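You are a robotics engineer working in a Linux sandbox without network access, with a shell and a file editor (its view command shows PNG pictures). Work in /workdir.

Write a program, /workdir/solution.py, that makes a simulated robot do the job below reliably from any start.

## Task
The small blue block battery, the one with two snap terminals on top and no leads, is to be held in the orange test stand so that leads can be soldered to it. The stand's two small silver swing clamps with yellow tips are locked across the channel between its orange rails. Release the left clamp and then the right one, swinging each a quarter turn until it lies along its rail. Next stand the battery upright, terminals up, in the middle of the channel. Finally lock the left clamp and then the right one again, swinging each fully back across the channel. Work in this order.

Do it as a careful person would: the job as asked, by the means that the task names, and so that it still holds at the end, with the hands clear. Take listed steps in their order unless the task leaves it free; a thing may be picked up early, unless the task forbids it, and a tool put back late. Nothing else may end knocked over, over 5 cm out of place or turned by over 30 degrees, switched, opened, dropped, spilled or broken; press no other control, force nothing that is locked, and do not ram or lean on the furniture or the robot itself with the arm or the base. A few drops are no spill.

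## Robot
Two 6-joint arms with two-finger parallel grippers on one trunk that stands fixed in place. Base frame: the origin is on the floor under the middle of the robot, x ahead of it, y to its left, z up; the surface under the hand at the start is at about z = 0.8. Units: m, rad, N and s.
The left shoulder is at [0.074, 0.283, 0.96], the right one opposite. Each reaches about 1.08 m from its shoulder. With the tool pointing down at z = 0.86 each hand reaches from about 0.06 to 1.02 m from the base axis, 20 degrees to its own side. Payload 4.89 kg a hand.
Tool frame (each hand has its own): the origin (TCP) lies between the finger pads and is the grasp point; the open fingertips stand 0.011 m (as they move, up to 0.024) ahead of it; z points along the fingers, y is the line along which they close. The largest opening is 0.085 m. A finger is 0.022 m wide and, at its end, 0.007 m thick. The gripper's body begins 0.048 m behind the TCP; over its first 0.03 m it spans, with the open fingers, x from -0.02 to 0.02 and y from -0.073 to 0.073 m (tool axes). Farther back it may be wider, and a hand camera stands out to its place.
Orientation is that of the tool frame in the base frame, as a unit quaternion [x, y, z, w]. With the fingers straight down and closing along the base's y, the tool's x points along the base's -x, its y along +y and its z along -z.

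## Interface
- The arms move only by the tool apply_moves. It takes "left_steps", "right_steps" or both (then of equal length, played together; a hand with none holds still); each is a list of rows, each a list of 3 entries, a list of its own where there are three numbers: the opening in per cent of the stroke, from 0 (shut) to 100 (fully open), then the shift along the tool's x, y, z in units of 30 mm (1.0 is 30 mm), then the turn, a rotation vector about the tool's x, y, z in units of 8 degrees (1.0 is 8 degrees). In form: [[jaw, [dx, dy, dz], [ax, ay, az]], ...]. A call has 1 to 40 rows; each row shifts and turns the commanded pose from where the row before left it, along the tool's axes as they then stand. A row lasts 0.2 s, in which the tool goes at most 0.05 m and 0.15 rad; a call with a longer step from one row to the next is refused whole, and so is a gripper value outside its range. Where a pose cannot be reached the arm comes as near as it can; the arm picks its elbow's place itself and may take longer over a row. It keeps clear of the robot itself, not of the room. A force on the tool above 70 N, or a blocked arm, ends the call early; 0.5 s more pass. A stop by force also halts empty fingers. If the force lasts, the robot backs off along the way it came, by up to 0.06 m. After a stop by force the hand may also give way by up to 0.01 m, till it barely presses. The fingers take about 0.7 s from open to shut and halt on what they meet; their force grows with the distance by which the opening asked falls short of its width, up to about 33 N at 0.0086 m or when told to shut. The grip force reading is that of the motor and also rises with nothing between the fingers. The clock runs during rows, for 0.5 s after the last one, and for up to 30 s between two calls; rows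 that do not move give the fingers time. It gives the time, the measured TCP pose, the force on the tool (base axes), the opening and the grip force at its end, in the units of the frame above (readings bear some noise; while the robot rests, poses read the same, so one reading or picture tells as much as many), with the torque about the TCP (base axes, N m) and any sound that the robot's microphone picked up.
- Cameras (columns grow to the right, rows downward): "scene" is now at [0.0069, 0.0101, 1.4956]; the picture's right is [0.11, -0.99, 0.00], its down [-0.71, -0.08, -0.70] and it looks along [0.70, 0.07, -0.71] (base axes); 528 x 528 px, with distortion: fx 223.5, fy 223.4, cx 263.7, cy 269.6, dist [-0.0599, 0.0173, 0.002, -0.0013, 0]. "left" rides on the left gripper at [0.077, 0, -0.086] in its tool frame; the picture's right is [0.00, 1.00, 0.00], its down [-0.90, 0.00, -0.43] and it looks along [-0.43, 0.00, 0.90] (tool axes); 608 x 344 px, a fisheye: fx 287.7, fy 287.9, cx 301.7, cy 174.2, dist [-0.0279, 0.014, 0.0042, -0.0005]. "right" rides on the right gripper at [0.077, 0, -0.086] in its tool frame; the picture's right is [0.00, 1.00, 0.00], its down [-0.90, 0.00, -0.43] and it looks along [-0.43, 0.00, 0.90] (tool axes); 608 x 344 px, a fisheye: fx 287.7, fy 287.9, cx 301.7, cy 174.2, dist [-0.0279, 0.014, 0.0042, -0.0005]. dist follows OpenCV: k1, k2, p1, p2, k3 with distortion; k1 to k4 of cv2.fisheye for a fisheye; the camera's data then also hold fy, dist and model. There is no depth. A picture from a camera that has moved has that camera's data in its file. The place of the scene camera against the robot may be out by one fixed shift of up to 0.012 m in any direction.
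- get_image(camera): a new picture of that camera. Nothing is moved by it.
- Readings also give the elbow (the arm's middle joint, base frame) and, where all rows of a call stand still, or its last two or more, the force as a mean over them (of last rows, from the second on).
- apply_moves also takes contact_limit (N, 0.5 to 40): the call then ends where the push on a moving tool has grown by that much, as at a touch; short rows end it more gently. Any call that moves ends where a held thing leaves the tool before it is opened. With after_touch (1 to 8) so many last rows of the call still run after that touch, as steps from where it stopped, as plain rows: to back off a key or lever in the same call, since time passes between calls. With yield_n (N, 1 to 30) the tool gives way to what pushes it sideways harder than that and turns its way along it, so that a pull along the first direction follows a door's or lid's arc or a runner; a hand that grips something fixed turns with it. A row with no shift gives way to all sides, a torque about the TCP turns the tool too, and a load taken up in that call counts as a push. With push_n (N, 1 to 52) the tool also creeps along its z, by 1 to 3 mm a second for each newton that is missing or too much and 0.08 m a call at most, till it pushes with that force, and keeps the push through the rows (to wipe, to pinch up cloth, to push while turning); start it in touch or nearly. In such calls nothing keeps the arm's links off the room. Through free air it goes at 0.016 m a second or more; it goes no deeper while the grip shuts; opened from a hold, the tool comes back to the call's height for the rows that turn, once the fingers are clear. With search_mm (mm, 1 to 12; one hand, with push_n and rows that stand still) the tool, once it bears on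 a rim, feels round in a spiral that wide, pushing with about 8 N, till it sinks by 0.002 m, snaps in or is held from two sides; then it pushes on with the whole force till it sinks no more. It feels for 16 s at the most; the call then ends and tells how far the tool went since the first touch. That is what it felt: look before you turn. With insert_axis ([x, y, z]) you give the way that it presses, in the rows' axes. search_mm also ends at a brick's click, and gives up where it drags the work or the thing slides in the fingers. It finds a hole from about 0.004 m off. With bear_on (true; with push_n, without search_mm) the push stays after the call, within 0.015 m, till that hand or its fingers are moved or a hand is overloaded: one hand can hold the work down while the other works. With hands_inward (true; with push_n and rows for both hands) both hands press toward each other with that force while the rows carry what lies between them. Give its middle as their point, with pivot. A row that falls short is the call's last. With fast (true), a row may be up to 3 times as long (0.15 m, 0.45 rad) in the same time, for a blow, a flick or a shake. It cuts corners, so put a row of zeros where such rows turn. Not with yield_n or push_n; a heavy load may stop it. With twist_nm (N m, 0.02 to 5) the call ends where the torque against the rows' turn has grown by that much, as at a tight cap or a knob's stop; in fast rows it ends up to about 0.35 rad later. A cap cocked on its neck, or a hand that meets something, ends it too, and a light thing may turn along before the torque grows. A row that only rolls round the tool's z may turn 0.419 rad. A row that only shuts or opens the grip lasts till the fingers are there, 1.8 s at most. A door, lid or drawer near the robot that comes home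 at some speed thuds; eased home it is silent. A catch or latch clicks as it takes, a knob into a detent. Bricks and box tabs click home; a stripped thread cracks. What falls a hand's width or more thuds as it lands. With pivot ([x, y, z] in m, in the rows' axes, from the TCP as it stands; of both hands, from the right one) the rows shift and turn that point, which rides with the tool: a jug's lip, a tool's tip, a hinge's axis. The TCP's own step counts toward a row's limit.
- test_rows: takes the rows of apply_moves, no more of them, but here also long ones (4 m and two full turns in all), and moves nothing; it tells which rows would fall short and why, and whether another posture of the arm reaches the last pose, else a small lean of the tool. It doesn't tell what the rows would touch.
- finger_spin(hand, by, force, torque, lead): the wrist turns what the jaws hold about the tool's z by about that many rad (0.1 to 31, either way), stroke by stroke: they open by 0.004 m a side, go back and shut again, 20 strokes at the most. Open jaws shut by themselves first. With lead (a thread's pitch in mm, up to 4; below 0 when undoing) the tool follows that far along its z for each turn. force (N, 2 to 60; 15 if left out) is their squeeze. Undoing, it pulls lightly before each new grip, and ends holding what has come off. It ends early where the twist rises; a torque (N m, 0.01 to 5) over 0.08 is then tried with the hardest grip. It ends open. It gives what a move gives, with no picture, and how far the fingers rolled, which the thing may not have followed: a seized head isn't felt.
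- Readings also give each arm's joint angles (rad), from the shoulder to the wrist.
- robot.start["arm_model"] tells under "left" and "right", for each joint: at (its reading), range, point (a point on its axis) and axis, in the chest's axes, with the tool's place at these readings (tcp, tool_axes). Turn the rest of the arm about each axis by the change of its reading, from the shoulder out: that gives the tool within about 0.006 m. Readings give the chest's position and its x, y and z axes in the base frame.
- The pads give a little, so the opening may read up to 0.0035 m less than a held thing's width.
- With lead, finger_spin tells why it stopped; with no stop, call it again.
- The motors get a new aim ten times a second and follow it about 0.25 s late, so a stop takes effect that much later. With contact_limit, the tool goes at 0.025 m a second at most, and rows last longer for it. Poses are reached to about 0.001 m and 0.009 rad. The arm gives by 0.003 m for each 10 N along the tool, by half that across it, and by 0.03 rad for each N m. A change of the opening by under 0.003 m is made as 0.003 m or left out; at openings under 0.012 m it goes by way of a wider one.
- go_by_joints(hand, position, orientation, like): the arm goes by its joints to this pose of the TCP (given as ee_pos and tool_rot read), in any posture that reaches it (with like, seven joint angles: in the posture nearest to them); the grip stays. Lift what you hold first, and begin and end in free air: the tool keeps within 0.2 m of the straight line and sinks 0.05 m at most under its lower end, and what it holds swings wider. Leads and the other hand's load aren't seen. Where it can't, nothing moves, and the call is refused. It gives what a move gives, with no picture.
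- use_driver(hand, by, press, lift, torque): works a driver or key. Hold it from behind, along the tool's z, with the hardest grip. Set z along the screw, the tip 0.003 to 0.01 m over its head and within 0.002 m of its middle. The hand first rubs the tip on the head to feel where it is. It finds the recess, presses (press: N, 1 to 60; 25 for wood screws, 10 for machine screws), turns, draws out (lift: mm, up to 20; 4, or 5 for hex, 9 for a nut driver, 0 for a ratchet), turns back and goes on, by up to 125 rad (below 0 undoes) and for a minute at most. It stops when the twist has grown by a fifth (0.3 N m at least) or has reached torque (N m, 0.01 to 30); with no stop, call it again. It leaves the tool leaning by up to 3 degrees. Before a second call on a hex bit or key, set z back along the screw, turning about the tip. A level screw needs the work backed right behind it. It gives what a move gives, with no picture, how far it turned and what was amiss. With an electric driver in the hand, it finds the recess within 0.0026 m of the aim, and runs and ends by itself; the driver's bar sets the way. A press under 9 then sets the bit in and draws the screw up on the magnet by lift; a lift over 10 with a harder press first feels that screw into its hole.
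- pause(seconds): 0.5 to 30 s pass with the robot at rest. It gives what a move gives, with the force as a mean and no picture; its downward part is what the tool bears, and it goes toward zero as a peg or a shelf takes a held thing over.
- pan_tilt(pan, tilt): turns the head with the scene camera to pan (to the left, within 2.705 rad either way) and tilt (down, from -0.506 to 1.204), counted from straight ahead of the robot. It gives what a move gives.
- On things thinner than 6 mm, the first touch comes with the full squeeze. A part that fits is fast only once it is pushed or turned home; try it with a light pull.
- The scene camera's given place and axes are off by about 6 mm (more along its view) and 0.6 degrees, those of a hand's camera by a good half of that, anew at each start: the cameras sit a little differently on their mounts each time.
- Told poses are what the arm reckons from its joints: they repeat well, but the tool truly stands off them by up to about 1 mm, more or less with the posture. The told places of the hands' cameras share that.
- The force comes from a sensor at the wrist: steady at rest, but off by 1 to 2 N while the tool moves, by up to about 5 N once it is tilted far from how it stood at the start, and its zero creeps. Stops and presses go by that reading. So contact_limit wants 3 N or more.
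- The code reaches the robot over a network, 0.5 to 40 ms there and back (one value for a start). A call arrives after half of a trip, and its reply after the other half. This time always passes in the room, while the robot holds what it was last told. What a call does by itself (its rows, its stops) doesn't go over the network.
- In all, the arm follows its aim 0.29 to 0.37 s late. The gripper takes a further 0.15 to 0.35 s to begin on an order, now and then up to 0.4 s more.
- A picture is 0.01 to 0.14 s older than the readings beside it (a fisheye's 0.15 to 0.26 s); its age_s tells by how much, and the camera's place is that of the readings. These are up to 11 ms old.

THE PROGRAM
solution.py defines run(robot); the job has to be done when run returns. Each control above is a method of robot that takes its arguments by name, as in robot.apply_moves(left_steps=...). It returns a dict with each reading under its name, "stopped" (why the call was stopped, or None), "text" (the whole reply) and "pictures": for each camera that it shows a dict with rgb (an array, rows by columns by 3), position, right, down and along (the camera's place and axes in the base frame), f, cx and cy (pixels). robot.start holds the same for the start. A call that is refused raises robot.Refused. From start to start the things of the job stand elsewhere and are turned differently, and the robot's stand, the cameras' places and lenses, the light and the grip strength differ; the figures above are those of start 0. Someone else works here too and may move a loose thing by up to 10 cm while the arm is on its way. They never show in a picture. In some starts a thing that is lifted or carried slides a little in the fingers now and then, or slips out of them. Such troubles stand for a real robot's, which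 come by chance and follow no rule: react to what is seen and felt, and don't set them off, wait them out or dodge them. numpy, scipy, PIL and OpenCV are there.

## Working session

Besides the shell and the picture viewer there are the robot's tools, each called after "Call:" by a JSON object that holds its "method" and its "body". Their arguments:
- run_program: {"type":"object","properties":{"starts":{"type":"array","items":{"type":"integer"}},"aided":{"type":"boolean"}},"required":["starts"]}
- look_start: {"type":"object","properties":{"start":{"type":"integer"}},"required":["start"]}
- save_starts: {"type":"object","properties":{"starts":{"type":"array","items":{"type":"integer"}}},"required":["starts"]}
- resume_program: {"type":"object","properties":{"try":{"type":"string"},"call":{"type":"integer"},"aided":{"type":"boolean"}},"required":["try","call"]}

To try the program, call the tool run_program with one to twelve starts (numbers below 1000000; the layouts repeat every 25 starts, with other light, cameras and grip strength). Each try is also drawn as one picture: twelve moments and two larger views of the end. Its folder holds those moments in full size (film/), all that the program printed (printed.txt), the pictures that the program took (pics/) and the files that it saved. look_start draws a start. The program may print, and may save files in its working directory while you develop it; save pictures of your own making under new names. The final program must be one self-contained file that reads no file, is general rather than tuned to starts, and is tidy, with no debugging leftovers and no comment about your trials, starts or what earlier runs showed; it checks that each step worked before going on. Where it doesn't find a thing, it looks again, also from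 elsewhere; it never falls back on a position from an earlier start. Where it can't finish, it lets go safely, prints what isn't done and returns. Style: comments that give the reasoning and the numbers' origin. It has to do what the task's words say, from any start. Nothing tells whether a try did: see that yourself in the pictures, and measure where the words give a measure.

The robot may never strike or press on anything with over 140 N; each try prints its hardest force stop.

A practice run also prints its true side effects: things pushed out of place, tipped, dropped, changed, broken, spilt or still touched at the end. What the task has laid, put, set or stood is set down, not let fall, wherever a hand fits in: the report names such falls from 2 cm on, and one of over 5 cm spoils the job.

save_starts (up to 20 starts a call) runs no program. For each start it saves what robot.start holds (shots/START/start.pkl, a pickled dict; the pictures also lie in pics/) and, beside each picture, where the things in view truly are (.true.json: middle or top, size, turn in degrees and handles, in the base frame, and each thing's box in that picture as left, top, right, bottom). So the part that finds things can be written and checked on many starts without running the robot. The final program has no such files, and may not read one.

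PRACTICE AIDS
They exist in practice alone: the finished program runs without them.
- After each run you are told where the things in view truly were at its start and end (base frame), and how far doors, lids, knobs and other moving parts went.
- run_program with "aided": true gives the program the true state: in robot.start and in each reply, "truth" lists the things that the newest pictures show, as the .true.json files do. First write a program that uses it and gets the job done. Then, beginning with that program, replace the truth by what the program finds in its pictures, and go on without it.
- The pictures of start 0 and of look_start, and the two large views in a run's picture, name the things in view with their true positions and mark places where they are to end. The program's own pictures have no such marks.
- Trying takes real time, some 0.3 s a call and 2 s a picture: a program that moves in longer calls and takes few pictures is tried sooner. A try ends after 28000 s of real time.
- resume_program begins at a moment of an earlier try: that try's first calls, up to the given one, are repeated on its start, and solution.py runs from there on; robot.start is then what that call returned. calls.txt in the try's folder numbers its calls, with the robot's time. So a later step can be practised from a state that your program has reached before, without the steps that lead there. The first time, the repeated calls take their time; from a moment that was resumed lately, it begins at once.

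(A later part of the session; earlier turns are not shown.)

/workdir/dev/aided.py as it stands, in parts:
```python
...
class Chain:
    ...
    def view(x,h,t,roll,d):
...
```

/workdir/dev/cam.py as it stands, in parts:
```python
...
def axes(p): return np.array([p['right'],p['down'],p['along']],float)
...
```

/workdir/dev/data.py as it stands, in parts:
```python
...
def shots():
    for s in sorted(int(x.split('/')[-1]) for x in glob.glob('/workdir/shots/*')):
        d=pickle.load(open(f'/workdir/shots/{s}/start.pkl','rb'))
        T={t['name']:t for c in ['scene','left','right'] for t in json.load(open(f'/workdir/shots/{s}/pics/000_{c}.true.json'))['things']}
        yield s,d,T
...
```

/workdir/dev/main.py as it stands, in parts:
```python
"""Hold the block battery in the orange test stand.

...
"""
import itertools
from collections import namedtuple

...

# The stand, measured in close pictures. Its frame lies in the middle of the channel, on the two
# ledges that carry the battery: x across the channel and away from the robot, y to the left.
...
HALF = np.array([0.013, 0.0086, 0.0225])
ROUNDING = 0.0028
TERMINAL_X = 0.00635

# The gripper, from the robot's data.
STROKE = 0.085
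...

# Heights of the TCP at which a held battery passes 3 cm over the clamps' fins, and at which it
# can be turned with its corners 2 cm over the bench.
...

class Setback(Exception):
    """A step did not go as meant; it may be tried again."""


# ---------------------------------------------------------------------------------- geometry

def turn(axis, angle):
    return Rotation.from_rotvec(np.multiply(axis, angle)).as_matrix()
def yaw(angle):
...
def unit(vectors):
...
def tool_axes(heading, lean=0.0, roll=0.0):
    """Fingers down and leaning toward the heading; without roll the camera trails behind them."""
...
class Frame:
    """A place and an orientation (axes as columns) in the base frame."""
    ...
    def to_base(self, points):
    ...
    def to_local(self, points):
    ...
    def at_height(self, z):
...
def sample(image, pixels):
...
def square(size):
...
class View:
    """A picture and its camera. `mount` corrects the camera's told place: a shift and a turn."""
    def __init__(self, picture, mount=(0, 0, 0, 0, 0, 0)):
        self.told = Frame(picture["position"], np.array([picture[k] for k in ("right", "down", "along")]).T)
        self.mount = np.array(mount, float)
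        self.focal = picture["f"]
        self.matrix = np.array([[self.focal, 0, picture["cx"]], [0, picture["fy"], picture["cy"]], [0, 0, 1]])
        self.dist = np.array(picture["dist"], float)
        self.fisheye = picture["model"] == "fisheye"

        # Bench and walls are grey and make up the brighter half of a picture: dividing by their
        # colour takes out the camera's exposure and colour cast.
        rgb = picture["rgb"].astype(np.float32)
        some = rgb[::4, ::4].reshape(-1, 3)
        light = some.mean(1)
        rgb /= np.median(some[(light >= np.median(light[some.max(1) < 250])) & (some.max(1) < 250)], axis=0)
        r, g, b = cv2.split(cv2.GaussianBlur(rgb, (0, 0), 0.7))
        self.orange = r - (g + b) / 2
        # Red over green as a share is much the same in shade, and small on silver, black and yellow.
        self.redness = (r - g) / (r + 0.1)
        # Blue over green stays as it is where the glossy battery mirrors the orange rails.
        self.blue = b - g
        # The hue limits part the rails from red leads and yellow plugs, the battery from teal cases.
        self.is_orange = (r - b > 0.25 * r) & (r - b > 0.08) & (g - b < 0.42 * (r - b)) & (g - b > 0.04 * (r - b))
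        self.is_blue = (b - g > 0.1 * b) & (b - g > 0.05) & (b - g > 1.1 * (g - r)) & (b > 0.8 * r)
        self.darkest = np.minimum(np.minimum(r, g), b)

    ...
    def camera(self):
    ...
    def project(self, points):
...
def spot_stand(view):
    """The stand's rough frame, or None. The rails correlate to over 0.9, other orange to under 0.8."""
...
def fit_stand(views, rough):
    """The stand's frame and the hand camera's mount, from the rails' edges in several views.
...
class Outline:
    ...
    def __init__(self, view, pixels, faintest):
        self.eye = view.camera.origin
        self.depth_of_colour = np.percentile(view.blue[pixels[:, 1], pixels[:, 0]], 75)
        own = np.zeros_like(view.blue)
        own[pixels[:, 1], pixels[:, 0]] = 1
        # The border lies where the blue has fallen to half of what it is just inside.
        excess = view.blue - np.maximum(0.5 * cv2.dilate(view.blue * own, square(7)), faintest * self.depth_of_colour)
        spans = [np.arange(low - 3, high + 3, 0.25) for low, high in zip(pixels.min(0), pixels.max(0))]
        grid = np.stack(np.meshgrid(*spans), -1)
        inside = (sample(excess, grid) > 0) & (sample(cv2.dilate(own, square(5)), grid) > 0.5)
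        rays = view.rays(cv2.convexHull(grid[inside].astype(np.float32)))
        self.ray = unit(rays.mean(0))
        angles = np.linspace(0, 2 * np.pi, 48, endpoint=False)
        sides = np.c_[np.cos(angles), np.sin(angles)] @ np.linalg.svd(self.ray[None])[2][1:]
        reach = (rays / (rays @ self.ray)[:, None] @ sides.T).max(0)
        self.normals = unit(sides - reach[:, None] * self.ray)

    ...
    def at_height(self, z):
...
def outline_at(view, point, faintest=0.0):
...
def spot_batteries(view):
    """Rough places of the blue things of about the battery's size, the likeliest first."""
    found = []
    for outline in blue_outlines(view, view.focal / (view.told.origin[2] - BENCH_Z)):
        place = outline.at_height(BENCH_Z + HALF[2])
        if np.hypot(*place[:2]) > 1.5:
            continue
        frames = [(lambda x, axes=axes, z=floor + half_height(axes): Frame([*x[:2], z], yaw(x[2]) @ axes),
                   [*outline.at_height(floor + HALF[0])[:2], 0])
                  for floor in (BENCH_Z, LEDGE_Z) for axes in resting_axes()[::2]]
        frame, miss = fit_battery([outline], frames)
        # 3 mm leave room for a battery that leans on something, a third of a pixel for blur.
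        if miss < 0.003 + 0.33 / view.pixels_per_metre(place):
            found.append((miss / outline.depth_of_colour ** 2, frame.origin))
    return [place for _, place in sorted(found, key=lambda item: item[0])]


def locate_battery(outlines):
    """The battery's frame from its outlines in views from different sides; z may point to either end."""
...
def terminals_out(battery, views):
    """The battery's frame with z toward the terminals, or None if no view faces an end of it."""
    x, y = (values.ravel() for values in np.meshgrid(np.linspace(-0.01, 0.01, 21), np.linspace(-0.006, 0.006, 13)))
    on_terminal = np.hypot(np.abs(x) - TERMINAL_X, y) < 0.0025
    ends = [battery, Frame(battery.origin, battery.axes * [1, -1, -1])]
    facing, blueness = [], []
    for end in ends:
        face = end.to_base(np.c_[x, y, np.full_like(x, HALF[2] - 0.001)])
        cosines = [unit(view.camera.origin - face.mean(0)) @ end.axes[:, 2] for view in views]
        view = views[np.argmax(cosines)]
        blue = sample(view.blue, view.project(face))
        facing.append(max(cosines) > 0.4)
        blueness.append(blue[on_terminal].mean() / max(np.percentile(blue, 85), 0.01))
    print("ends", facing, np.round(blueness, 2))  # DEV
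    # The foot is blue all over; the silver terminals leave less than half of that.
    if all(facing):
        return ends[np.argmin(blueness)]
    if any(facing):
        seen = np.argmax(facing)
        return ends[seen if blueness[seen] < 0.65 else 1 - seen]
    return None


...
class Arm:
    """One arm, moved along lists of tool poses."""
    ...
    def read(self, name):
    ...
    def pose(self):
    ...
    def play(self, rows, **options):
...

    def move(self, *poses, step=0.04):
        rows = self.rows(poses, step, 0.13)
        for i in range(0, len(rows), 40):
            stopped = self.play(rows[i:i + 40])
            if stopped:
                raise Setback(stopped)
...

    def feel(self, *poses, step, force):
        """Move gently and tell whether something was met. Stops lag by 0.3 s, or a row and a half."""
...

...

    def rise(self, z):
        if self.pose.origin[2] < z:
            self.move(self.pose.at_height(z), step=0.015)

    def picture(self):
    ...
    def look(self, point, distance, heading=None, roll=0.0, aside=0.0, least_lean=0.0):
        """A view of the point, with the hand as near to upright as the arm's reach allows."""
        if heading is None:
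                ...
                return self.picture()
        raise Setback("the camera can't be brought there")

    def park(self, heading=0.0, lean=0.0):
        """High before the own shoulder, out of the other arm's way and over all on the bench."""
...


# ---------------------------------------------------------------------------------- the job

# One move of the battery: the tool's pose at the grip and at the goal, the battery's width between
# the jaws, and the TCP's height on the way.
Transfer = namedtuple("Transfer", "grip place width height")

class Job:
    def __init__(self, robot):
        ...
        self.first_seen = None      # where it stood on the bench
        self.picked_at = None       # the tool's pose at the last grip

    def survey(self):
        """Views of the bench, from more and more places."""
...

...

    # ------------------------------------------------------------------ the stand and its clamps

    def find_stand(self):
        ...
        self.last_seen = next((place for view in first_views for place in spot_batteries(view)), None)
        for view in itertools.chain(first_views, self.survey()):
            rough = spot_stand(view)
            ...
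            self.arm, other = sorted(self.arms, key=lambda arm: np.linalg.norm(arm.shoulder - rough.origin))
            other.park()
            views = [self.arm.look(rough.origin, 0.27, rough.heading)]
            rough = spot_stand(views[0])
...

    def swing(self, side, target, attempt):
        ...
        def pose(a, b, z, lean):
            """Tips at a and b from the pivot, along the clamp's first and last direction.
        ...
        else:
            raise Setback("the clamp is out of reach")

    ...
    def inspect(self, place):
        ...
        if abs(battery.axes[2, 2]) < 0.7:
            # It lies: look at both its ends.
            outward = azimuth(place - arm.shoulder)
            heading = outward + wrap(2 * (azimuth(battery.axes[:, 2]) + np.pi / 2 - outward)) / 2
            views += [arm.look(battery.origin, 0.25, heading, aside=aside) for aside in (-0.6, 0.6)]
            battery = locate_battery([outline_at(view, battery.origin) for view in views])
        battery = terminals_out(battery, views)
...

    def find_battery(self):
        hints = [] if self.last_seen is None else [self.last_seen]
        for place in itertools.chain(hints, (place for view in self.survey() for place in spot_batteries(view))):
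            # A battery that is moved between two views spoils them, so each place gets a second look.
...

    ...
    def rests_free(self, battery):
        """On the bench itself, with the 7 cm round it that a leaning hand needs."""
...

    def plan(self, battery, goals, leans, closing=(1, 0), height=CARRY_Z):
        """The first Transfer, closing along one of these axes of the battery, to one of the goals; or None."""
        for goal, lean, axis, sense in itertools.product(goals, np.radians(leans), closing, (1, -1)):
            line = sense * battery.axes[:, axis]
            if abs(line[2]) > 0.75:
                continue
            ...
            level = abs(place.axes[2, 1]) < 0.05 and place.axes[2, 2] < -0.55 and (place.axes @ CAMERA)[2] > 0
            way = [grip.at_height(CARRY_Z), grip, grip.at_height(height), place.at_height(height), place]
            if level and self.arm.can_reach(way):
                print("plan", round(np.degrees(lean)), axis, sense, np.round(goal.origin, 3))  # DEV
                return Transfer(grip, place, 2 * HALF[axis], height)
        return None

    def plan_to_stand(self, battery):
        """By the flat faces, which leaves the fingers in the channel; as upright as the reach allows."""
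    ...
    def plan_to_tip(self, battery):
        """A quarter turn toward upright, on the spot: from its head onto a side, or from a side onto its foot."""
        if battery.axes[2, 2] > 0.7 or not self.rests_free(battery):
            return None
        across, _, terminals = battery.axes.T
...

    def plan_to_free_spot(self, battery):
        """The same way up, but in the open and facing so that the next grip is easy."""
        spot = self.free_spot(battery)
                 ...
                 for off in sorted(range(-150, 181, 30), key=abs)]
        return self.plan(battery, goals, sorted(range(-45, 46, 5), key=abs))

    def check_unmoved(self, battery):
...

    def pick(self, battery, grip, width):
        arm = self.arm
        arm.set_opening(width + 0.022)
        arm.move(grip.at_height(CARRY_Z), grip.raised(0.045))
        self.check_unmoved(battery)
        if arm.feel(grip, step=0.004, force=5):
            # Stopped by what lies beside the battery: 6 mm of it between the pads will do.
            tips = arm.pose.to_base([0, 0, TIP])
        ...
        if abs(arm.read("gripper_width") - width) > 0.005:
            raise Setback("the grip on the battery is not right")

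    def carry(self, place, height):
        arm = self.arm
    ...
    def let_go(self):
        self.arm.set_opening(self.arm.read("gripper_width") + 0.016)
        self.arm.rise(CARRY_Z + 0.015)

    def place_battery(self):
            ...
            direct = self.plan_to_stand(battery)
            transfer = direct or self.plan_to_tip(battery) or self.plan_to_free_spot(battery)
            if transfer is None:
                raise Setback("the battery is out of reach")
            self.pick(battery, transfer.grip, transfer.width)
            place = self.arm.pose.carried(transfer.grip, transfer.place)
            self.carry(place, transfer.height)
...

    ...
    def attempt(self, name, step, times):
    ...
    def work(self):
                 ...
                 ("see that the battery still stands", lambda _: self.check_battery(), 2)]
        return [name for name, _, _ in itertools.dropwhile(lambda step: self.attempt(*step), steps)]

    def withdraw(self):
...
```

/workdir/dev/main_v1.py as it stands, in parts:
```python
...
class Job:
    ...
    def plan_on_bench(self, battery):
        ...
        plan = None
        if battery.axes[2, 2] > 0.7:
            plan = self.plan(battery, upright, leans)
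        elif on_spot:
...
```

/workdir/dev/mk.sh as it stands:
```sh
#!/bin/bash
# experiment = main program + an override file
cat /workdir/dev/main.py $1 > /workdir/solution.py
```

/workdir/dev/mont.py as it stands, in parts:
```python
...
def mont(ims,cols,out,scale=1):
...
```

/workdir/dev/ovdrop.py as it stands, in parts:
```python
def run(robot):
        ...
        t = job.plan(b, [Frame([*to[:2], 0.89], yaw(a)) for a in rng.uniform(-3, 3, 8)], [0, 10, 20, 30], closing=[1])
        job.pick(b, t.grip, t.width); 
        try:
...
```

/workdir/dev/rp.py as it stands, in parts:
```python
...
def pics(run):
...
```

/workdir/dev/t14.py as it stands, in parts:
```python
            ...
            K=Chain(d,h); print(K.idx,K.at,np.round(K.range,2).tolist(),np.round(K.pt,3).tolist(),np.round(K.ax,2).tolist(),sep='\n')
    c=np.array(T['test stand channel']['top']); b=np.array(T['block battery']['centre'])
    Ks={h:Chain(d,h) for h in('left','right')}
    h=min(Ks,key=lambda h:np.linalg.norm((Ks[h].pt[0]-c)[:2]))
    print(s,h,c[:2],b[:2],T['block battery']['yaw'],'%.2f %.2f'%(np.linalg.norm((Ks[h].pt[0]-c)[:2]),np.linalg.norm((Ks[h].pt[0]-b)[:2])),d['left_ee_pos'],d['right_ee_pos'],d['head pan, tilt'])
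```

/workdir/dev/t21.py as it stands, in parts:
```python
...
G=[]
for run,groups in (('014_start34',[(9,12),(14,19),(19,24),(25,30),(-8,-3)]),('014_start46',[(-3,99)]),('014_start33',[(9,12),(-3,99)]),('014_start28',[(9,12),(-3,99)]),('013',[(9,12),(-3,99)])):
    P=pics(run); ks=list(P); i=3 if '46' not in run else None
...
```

View /tmp/m.png

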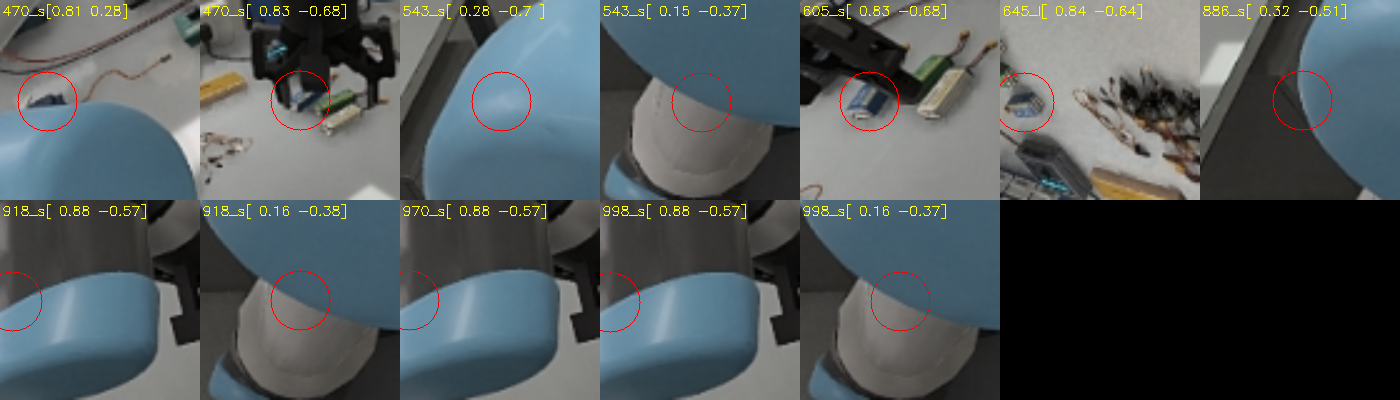

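```bash
cd /workdir/dev; python - <<'E'
from main import *; from rp import pics; from mont import mont
P=pics('019_start8'); ims=[]
for k in ('538_scene','543_scene','470_scene'):
    v=View(P[k]); im=P[k]['rgb'].copy()
    for y in np.arange(-2.5,2.6,.5):
        pts=np.c_[np.linspace(-1,1.5,30),np.full(30,y),np.zeros(30)]
        pts=pts[(v.camera.to_local(pts)[:,2]>0.75*np.linalg.norm(pts-v.camera.origin,axis=1))]
        if len(pts):
            u=v.project(pts).astype(int)
            for a in u: cv2.circle(im,tuple(a.tolist()),1,(255,0,0),-1)
            cv2.putText(im,str(y),tuple(u[0].tolist()),0,.4,(255,255,0))
    ims.append(im)
mont(ims,3,'/tmp/m.png',1)
import glob,json,pickle
for s in range(25):
    f=glob.glob(f'/workdir/shots/{s}/start.pkl'); 
    if not f: continue
    st=pickle.load(open(f[0],'rb')); T={}
    for j in glob.glob(f'/workdir/shots/{s}/pics/*.true.json'):
        d=json.load(open(j)); d=d if isinstance(d,list) else d.get('things',d)
        for t in d: T[t['name']]=t.get('middle',t.get('top'))
    class R: start=st
    sh=[Arm(R,h).shoulder for h in('left','right')]
    b,c=T.get('block battery'),T.get('test stand channel')
    if b and c:
        i=int(np.argmin([np.linalg.norm(x-c) for x in sh])); d=[np.linalg.norm((x-b)[:2]) for x in sh]
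        print(s,np.round(sh[0],2),b,c,'LR'[i],round(d[i],2),round(d[i]-d[1-i],2))
    else: print(s,b,c)
E
```

```text
0 None [0.78, 0.19, 0.84]
1 None [0.83, -0.06, 0.84]
2 None [0.78, 0.09, 0.84]
3 None [0.39, -1.18, 0.84]
4 None [0.88, -0.01, 0.84]
5 None [0.83, 0.04, 0.84]
6 None [0.68, -0.01, 0.84]
7 None [0.78, 0.09, 0.84]
8 None [0.98, 0.09, 0.84]
9 None [0.73, -0.26, 0.84]
10 None [0.83, 0.14, 0.84]
11 None [0.68, -0.01, 0.84]
12 None [0.68, 0.09, 0.84]
13 None [0.78, 0.09, 0.84]
14 None [0.83, 0.04, 0.84]
15 None [0.68, 0.04, 0.84]
16 None [0.83, -0.06, 0.84]
17 None [0.73, 0.04, 0.84]
18 None [0.98, -0.31, 0.84]
19 None [0.93, 0.14, 0.84]
20 None [0.98, 0.09, 0.84]
21 None [0.771, 0.969, 0.84]
22 None [0.88, 0.09, 0.84]
23 None [0.73, -0.26, 0.84]
24 None [0.88, -0.01, 0.84]
```

View /tmp/m.png

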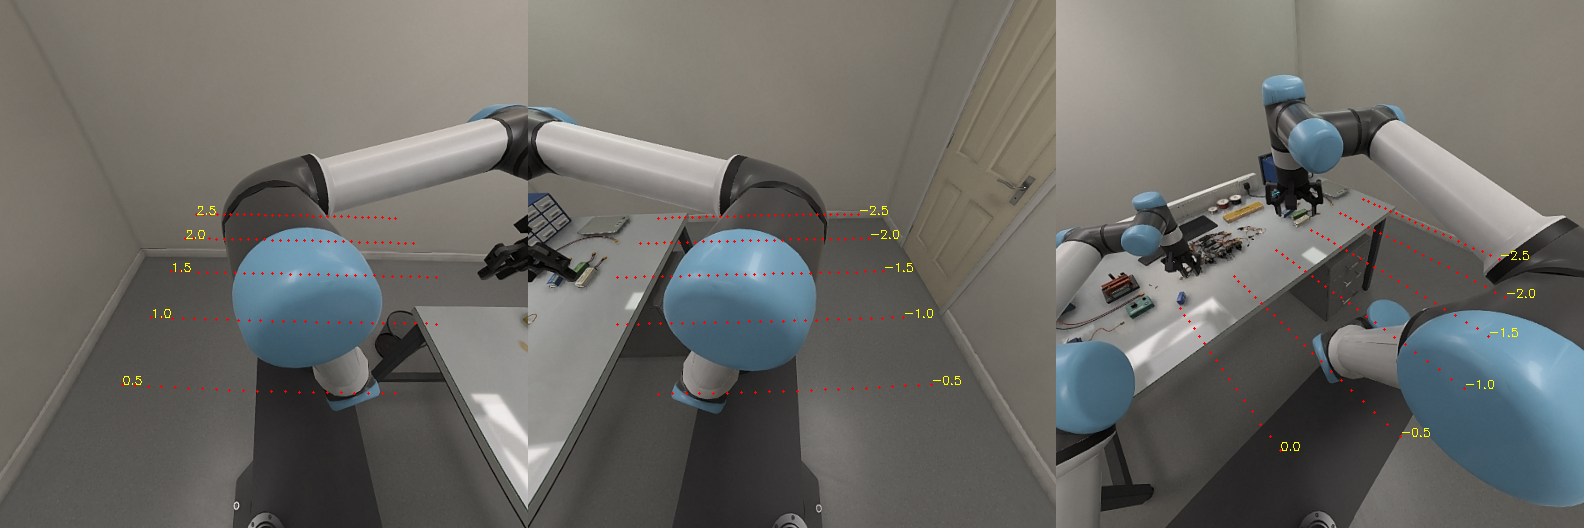

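```bash
cd /workdir/dev; python - <<'E'
from main import *; from mont import mont
import glob,json,pickle
ims=[]
for s in (3,21,18):
    st=pickle.load(open(f'/workdir/shots/{s}/start.pkl','rb'))
    p=st['pictures']['scene']; v=View(p); im=p['rgb'].copy()
    for y in np.arange(-2.5,2.6,.5):
        pts=np.c_[np.linspace(-1,1.5,30),np.full(30,y),np.zeros(30)]
        pts=pts[(v.camera.to_local(pts)[:,2]>0.65*np.linalg.norm(pts-v.camera.origin,axis=1))]
        if len(pts):
            u=v.project(pts).astype(int)
            for a in u: cv2.circle(im,tuple(a.tolist()),1,(255,0,0),-1)
            cv2.putText(im,str(y),tuple(u[0].tolist()),0,.4,(255,255,0))
    ims.append(im); print(s,st['left_ee_pos'],st['right_ee_pos'],st['head pan, tilt'])
mont(ims,3,'/tmp/m.png',1)
for s in range(25):
    st=pickle.load(open(f'/workdir/shots/{s}/start.pkl','rb')); T={}
    for j in glob.glob(f'/workdir/shots/{s}/pics/*.true.json'):
        d=json.load(open(j)); d=d if isinstance(d,list) else d.get('things',d)
        for t in d: T[t['name']]=t
    class R: start=st
    sh=[Arm(R,h).shoulder for h in('left','right')]
    b=[t for n,t in T.items() if 'block' in n and 'goal' not in n]; c=T.get('test stand channel')
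    if b and c:
        if s==0: print(b[0],c)
        b=[v for k,v in b[0].items() if k in('middle','top','pos','position') and v][0]; c=c['top']
        i=int(np.argmin([np.linalg.norm(x-c) for x in sh])); d=[np.linalg.norm((x-b)[:2]) for x in sh]
        print(s,np.round(sh[0],2),b,c,'LR'[i],round(d[i],2),round(d[i]-d[1-i],2))
    else: print(s,b,c)
E
```

```text
3 [0.5592, -0.0277, 1.0839] [0.1551, -0.7963, 1.1188] [-1.482, 0.531]
21 [0.1635, 0.8036, 1.0996] [0.4747, 0.0014, 1.1033] [0.888, 0.414]
18 [0.5599, 0.0244, 1.0918] [0.522, -0.4928, 1.068] [-0.34, 0.56]
{'name': 'block battery', 'centre': [0.344, 0.102, 0.824], 'size': [0.026, 0.018, 0.048], 'yaw': 62.0, 'tilt': 0, 'foot_top_z': [0.8, 0.848], 'box': [132, -9, 169, 21]} {'name': 'test stand channel', 'top': [0.78, 0.19, 0.84], 'size': [0.092, 0.036], 'yaw': -90.0}Traceback (most recent call last):
  File "<stdin>", line 26, in <module>
IndexError: list index out of range
```

View /tmp/m.png

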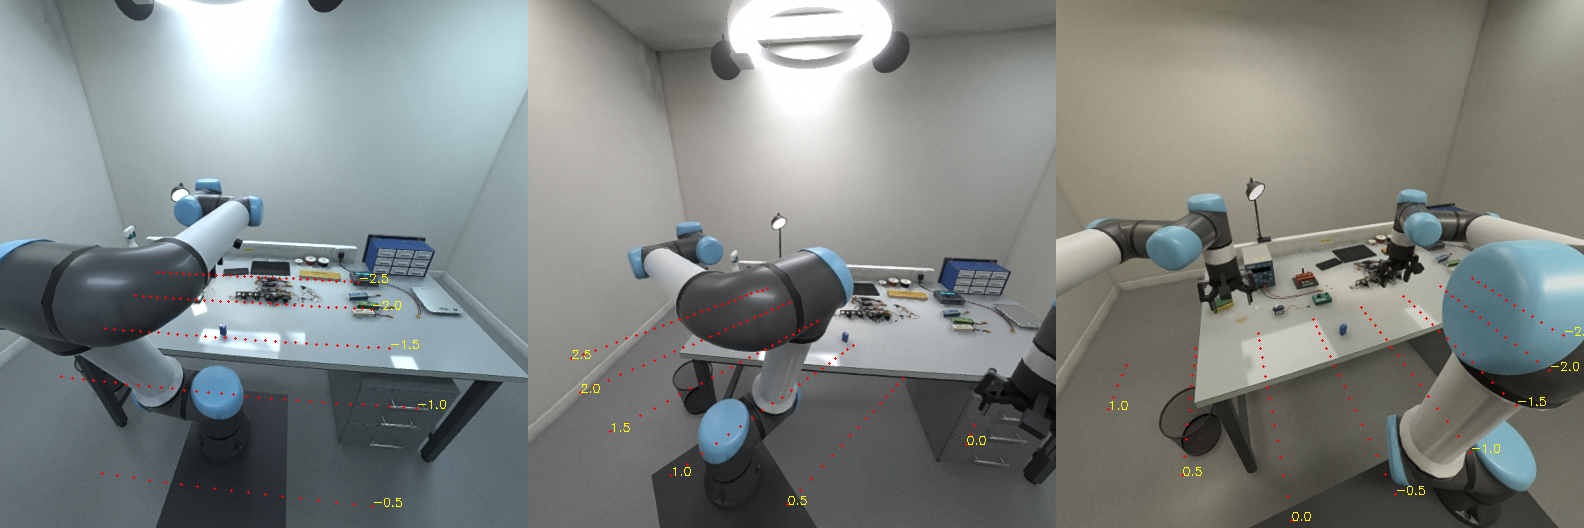

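```bash
cd /workdir/dev; python - <<'E'
s=open('main.py').read()
def rep(a,b,new):
    global s
    i=s.index(a); j=s.index(b,i)
    s=s[:i]+new+s[j:]
def sub(a,b):
    global s
    assert s.count(a)==1,(a,s.count(a))
    s=s.replace(a,b)
sub('''        own[pixels[:, 1], pixels[:, 0]] = 1
''','''        own[pixels[:, 1], pixels[:, 0]] = 1
        # The rim of a larger bluish thing, such as a cap of the robot's joints, has more blue beside it.
        around = cv2.dilate(own, square(11)) > cv2.dilate(own, square(7))
        self.stands_alone = np.percentile(view.blue[around], 75) < 0.5 * self.depth_of_colour
''')
sub('''        if np.hypot(*place[:2]) > 1.5:
            continue
        frames''','''        if np.hypot(*place[:2]) > 1.5 or not outline.stands_alone:
            continue
        frames''')
rep("    def move(self, *poses","    def feel(",'''    def move(self, *poses, step=0.04, within=0.005):
        rows = self.rows(poses, step, 0.13)
        for i in range(0, len(rows), 40):
            stopped = self.play(rows[i:i + 40])
            if stopped:
                raise Setback(stopped)
        if np.linalg.norm(self.pose.origin - poses[-1].origin) > within:
            raise Setback("the arm fell short")

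''')
sub('''    def rise(self, z):
        if self.pose.origin[2] < z:
            self.move(self.pose.at_height(z), step=0.015)''','''    def rise(self, z):
        """Straight up to this height, or as near to it as the arm gets."""
        if self.pose.origin[2] < z:
            self.move(self.pose.at_height(z), step=0.015, within=np.inf)''')
rep("    def park(self","\n\n# ---------------------------------------------------------------------------------- the job",'''    def park(self, heading=0.0, lean=0.0, outward=0.0):
        """High over all on the bench, before the own shoulder or swung outward from there."""
        self.rise(1.0)
        swing = yaw(outward * np.sign(self.shoulder[1]))
        self.move(Frame(self.shoulder + 0.33 * swing[:, 0], swing @ tool_axes(heading, lean)).at_height(1.18))
''')
rep("    def survey(self):","    # ------------------------------------------------------------------ the stand and",'''    def survey(self, arms):
        """Views of the bench, from more and more places."""
        def scene():
            return View(self.robot.get_image(camera="scene")["pictures"]["scene"])

        yield scene()
        for arm in arms:
            yield arm.picture()
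        for arm in arms:
            arm.park()
        for heading in (0, 0.8, -0.8, 1.6, -1.6):
            self.robot.pan_tilt(pan=heading, tilt=0.8)
            for arm in arms:
                # No hand turns far inward, toward the other one.
                if heading * np.sign(arm.shoulder[1]) > -1:
                    arm.park(heading, 0.2)
                    yield arm.picture()
            yield scene()

''')
sub("itertools.chain(first_views, self.survey())","itertools.chain(first_views, self.survey(self.arms))")
sub("            other.park()\n","            other.park(outward=np.pi / 4)\n")
sub('''        for place in itertools.chain(hints, (place for view in self.survey() for place in spot_batteries(view))):''',
'''        spotted = (place for view in self.survey([self.arm]) for place in spot_batteries(view))
        for place in itertools.chain(hints, spotted):''')
sub('''            # It lies: look at both its ends.
''','''            # It lies: look at both its ends, or at the one that is in reach.
''')
sub('''            views += [arm.look(battery.origin, 0.25, heading, aside=aside) for aside in (-0.6, 0.6)]
''','''            for aside in (-0.6, 0.6):
                with contextlib.suppress(OutOfReach):
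                    views.append(arm.look(battery.origin, 0.25, heading, aside=aside))
''')
sub("import itertools\n","import contextlib\nimport itertools\n")
sub('''it may be tried again."""
''','''it may be tried again."""


class OutOfReach(Setback):
    """The arm can't get there; nothing has been moved."""
''')
sub('''raise Setback("the camera can't be brought there")''','''raise OutOfReach("the camera can't be brought there")''')
sub('''raise Setback("the clamp is out of reach")''','''raise OutOfReach("the clamp is out of reach")''')
sub('''closing=(1, 0), height=CARRY_Z):''','''closing=(1, 0, 2), height=CARRY_Z):''')
sub('''        for goal, lean, axis, sense in itertools.product(goals, np.radians(leans), closing, (1, -1)):
            line = sense * battery.axes[:, axis]
            if abs(line[2]) > 0.75:''','''        barred = {axis for axis, at in self.failed_grips if np.linalg.norm(at - battery.origin) < 0.005}
        for goal, lean, axis, sense in itertools.product(goals, np.radians(leans), closing, (1, -1)):
            line = sense * battery.axes[:, axis]
            if abs(line[2]) > 0.75 or axis in barred:''')
sub('''            way = [grip.at_height(CARRY_Z), grip, grip.at_height(height), place.at_height(height), place]
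''','''            way = [grip.at_height(CARRY_Z), grip, grip.at_height(height),
                   place.at_height(height), place, place.at_height(CLEAR_Z)]
''')
sub("return Transfer(grip, place, 2 * HALF[axis], height)","return Transfer(grip, place, axis, height)")
sub('''# One move of the battery: the tool's pose at the grip and at the goal, the battery's width between
# the jaws, and the TCP's height on the way.
Transfer = namedtuple("Transfer", "grip place width height")''','''# One move of the battery: the tool's pose at the grip and at the goal, the battery's axis along which
# the jaws close, and the TCP's height on the way.
Transfer = namedtuple("Transfer", "grip place axis height")''')
rep("# Heights of the TCP at which","\n\nclass Setback",'''# Heights of the TCP.
TURN_Z = 0.86                                   # a held battery turns with its corners 2 cm over the bench
CARRY_Z = 0.92                                  # it passes 3 cm over the clamps' fins
CLEAR_Z = 0.935                                 # the fingertips pass 2 cm over the battery in the stand
''')
s=s.replace("CARRY_Z + 0.015","CLEAR_Z")
sub("TERMINAL_X = 0.00635\n","TERMINAL_X = 0.00635\nSIZE = (0.0265, 0.0175, 0.0485)                 # as the jaws feel it, with the terminals\n")
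sub('''        if battery.axes[2, 2] > 0.7 or not self.rests_free(battery):
            return None''','''        if battery.axes[2, 2] > 0.7:
            return None''')
sub('''        return self.plan(battery, goals, sorted(range(-45, 46, 5), key=abs))
''','''        useful = [goal for goal in goals if self.plan_to_stand(goal) or self.plan_to_tip(goal)]
        return self.plan(battery, useful, sorted(range(-45, 46, 5), key=abs))
''')
sub('''and facing so that the next grip is easy."""''','''and facing so that the next move is in reach."""''')
sub('''    def pick(self, battery, grip, width):
        arm = self.arm
''','''    def pick(self, battery, transfer):
        arm, grip, width = self.arm, transfer.grip, SIZE[transfer.axis]
''')
sub('''        self.check_unmoved(battery)
        if arm.feel(grip, step=0.004, force=5):''','''        self.check_unmoved(battery)
        self.failed_grips.append((transfer.axis, battery.origin))      # till it proves good
        if arm.feel(grip, step=0.004, force=5):''')
sub('''            raise Setback("the grip on the battery is not right")
''','''            raise Setback("the grip on the battery is not right")
        self.failed_grips.clear()
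''')
sub('''            transfer = direct or self.plan_to_tip(battery) or self.plan_to_free_spot(battery)
            if transfer is None:
                raise Setback("the battery is out of reach")
            self.pick(battery, transfer.grip, transfer.width)
''','''            transfer = (direct or (self.rests_free(battery) and self.plan_to_tip(battery))
                        or self.plan_to_free_spot(battery))
            if transfer is None:
                self.failed_grips.clear()
                raise OutOfReach("no grip on the battery is in reach")
            self.pick(battery, transfer)
''')
sub('''        self.picked_at = None       # the tool's pose at the last grip
''','''        self.picked_at = None       # the tool's pose at the last grip
        self.failed_grips = []      # the battery's axis and place, so that the next grip is another one
''')
sub('''        return [name for name, _, _ in itertools.dropwhile(lambda step: self.attempt(*step), steps)]
''','''
        def left_over(steps):
            return [name for name, _, _ in itertools.dropwhile(lambda step: self.attempt(*step), steps)]

        undone = left_over(steps)
        # If the battery was upset while the clamps were locked, the job begins anew at their release.
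        return left_over(steps[1:]) if len(undone) == 1 else undone
''')
open('main.py','w').write(s)
E
sed -i 's/job.pick(b, t.grip, t.width); /job.pick(b, t)/' ovdrop.py
cat > t23.py <<'E'
from main import *; from rp import pics; import pickle
def calib(P,hand):
    ks=list(P)
    for i in range(3,len(ks)-3):
        if all(hand in k for k in ks[i:i+4]):
            V=[View(P[k]) for k in ks[i:i+4]]
            try:
                r=spot_stand(V[0])
                if r is not None: return fit_stand(V,r)
            except Setback: pass
G=[]
for run,src,hand in (('016_start34','014_start34','right'),('017_start34','014_start34','right'),('019_start0',0,'left'),('019_start8',0,'left'),('019_start11',0,'right'),('019_start13',0,'left')):
    P=pics(run); st,m=calib(pics(src) if src else P,hand); ks=[k for k in P if hand in k][:110]
    for i in range(len(ks)-4):
        R=[np.array(P[k]['right']) for k in ks[i:i+5]]; z=[P[k]['position'][2] for k in ks[i:i+5]]
        if not (z[0]>z[1]+.03 and abs(z[1]-z[2])<.06 and R[1]@R[2]>.99 and R[3]@R[4]>.99 and abs(z[3]-z[4])<.02 and .97<z[3]<1.06 and np.linalg.norm(np.subtract(P[ks[i+3]]['position'],P[ks[i+4]]['position']))>.25): continue
        V=[View(P[k],m) for k in ks[i:i+5]]
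        try:
            p=spot_batteries(V[1])[0]; b=locate_battery([outline_at(v,p) for v in V])
        except (Setback,IndexError): continue
        if abs(b.axes[2,2])<.7: print(run,ks[i],np.round(b.origin,3),end=' '); G.append((terminals_out(b,V),V))
pickle.dump(G,open('/tmp/lying.pkl','wb'))
E
python t23.py
```

```text
016_start34 084_right [ 0.402 -0.492  0.808] ends [np.True_, np.True_] [0.49 0.91]
016_start34 130_right [ 0.501 -0.469  0.809] ends [np.True_, np.True_] [0.54 0.78]
016_start34 165_right [ 0.494 -0.46   0.809] ends [np.True_, np.True_] [0.59 0.85]
017_start34 203_right [ 0.685 -0.58   0.812] ends [np.True_, np.True_] [0.99 0.63]
017_start34 252_right [ 0.439 -0.19   0.808] ends [np.True_, np.True_] [0.49 0.89]
019_start0 084_left [0.706 0.145 0.819] ends [np.True_, np.False_] [0.52 0.75]
019_start0 131_left [0.494 0.083 0.813] ends [np.True_, np.True_] [0.94 0.3 ]
019_start0 248_left [0.559 0.156 0.813] ends [np.True_, np.True_] [0.89 0.49]
019_start0 296_left [0.498 0.087 0.813] ends [np.True_, np.True_] [0.47 0.95]
019_start0 488_left [0.441 0.024 0.808] ends [np.True_, np.True_] [0.43 0.86]
019_start11 093_right [ 0.368 -0.171  0.808] ends [np.True_, np.True_] [0.98 0.52]
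019_start11 145_right [0.354 0.047 0.808] ends [np.True_, np.True_] [0.94 0.5 ]
019_start11 263_right [0.588 0.006 0.815] ends [np.True_, np.True_] [0.48 0.7 ]
019_start11 310_right [0.354 0.049 0.812] ends [np.True_, np.True_] [0.43 0.94]
019_start11 432_right [0.381 0.22  0.808] ends [np.True_, np.True_] [0.89 0.58]
019_start13 084_left [0.682 0.046 0.817] ends [np.True_, np.True_] [0.94 0.46]
019_start13 132_left [0.48  0.031 0.81 ] ends [np.True_, np.True_] [0.46 0.87]
019_start13 249_left [0.633 0.115 0.81 ] ends [np.True_, np.True_] [0.53 0.87]
019_start13 286_left [0.633 0.115 0.81 ] ends [np.True_, np.True_] [0.54 0.85]
019_start13 323_left [0.633 0.115 0.81 ] ends [np.True_, np.True_] [0.53 0.83]
019_start13 360_left [0.633 0.115 0.81 ] ends [np.True_, np.True_] [0.52 0.84]
019_start13 396_left [0.633 0.115 0.81 ] ends [np.True_, np.True_] [0.51 0.85]
```

```bash
cd /workdir/dev; cat > t24.py <<'E'
from main import *; import pickle; from mont import mont
G=pickle.load(open('/tmp/lying.pkl','rb'))
x, y = (values.ravel() for values in np.meshgrid(np.linspace(-0.01, 0.01, 21), np.linspace(-0.006, 0.006, 13)))
on = np.hypot(np.abs(x) - TERMINAL_X, y) < 0.0025
ims=[]
for dz in (-.001,0,.001,.002):
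  for ref in ('face','outline'):
   for q in ('mean',25):
    R=[]
    for b,V in G:
        r=[]
        for end in (b,Frame(b.origin,b.axes*[1,-1,-1])):
            face=end.to_base(np.c_[x,y,np.full_like(x,HALF[2]+dz)])
            c=[unit(v.camera.origin-face.mean(0))@end.axes[:,2] for v in V]; v=V[np.argmax(c)]
            bl=sample(v.blue,v.project(face)); den=np.percentile(bl,85) if ref=='face' else outline_at(v,b.origin).depth_of_colour
            r.append((bl[on].mean() if q=='mean' else np.percentile(bl[on],q))/den if max(c)>.4 else np.nan)
        R.append(r)
    R=np.array(R); print(dz,ref,q,'term',np.round(np.nanpercentile(R[:,0],[0,50,100]),2),'foot',np.round(np.nanpercentile(R[:,1],[0,50,100]),2),'gap',np.round(np.nanmin(R[:,1]-R[:,0]),2))
E
python t24.py
```

```text
-0.001 face mean term [0.3  0.5  0.63] foot [0.7  0.89 0.99] gap 0.23
-0.001 face 25 term [0.19 0.4  0.53] foot [0.5  0.84 0.99] gap 0.21
-0.001 outline mean term [0.16 0.35 0.59] foot [0.46 0.55 0.87] gap -0.09
-0.001 outline 25 term [0.1  0.27 0.49] foot [0.4  0.51 0.86] gap -0.01
0 face mean term [0.2  0.42 0.52] foot [0.71 0.94 0.97] gap 0.35
0 face 25 term [0.1  0.3  0.41] foot [0.55 0.91 0.95] gap 0.37
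0 outline mean term [0.1  0.26 0.43] foot [0.44 0.52 0.85] gap 0.03
0 outline 25 term [0.05 0.2  0.33] foot [0.37 0.5  0.84] gap 0.11
0.001 face mean term [0.14 0.33 0.42] foot [0.73 0.93 0.96] gap 0.46
0.001 face 25 term [0.05 0.22 0.33] foot [0.58 0.9  0.94] gap 0.43
0.001 outline mean term [0.07 0.2  0.3 ] foot [0.41 0.51 0.81] gap 0.14
0.001 outline 25 term [0.02 0.13 0.21] foot [0.33 0.49 0.77] gap 0.21
0.002 face mean term [0.1  0.24 0.35] foot [0.72 0.88 0.94] gap 0.44
0.002 face 25 term [0.04 0.14 0.23] foot [0.51 0.81 0.89] gap 0.39
0.002 outline mean term [0.04 0.13 0.21] foot [0.35 0.46 0.71] gap 0.2
0.002 outline 25 term [0.01 0.08 0.12] foot [0.25 0.44 0.64] gap 0.19
```

```bash
cd /workdir/dev; python - <<'E'
s=open('main.py').read()
s=s.replace("np.full_like(x, HALF[2] - 0.001)","np.full_like(x, HALF[2] + 0.001)")
s=s.replace("    # The foot is blue all over; the silver terminals leave less than half of that.","    # Where the terminals would be, the foot has over 0.7 of its blue and the other end under 0.45.")
s=s.replace("blueness[seen] < 0.65","blueness[seen] < 0.58")
open('main.py','w').write(s)
E
# keep the tool's echo short: the long prints stay in printed.txt
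cat >> ovdrop.py <<'E'
E
./mk.sh ovdrop.py
```

```text
(no output)
```

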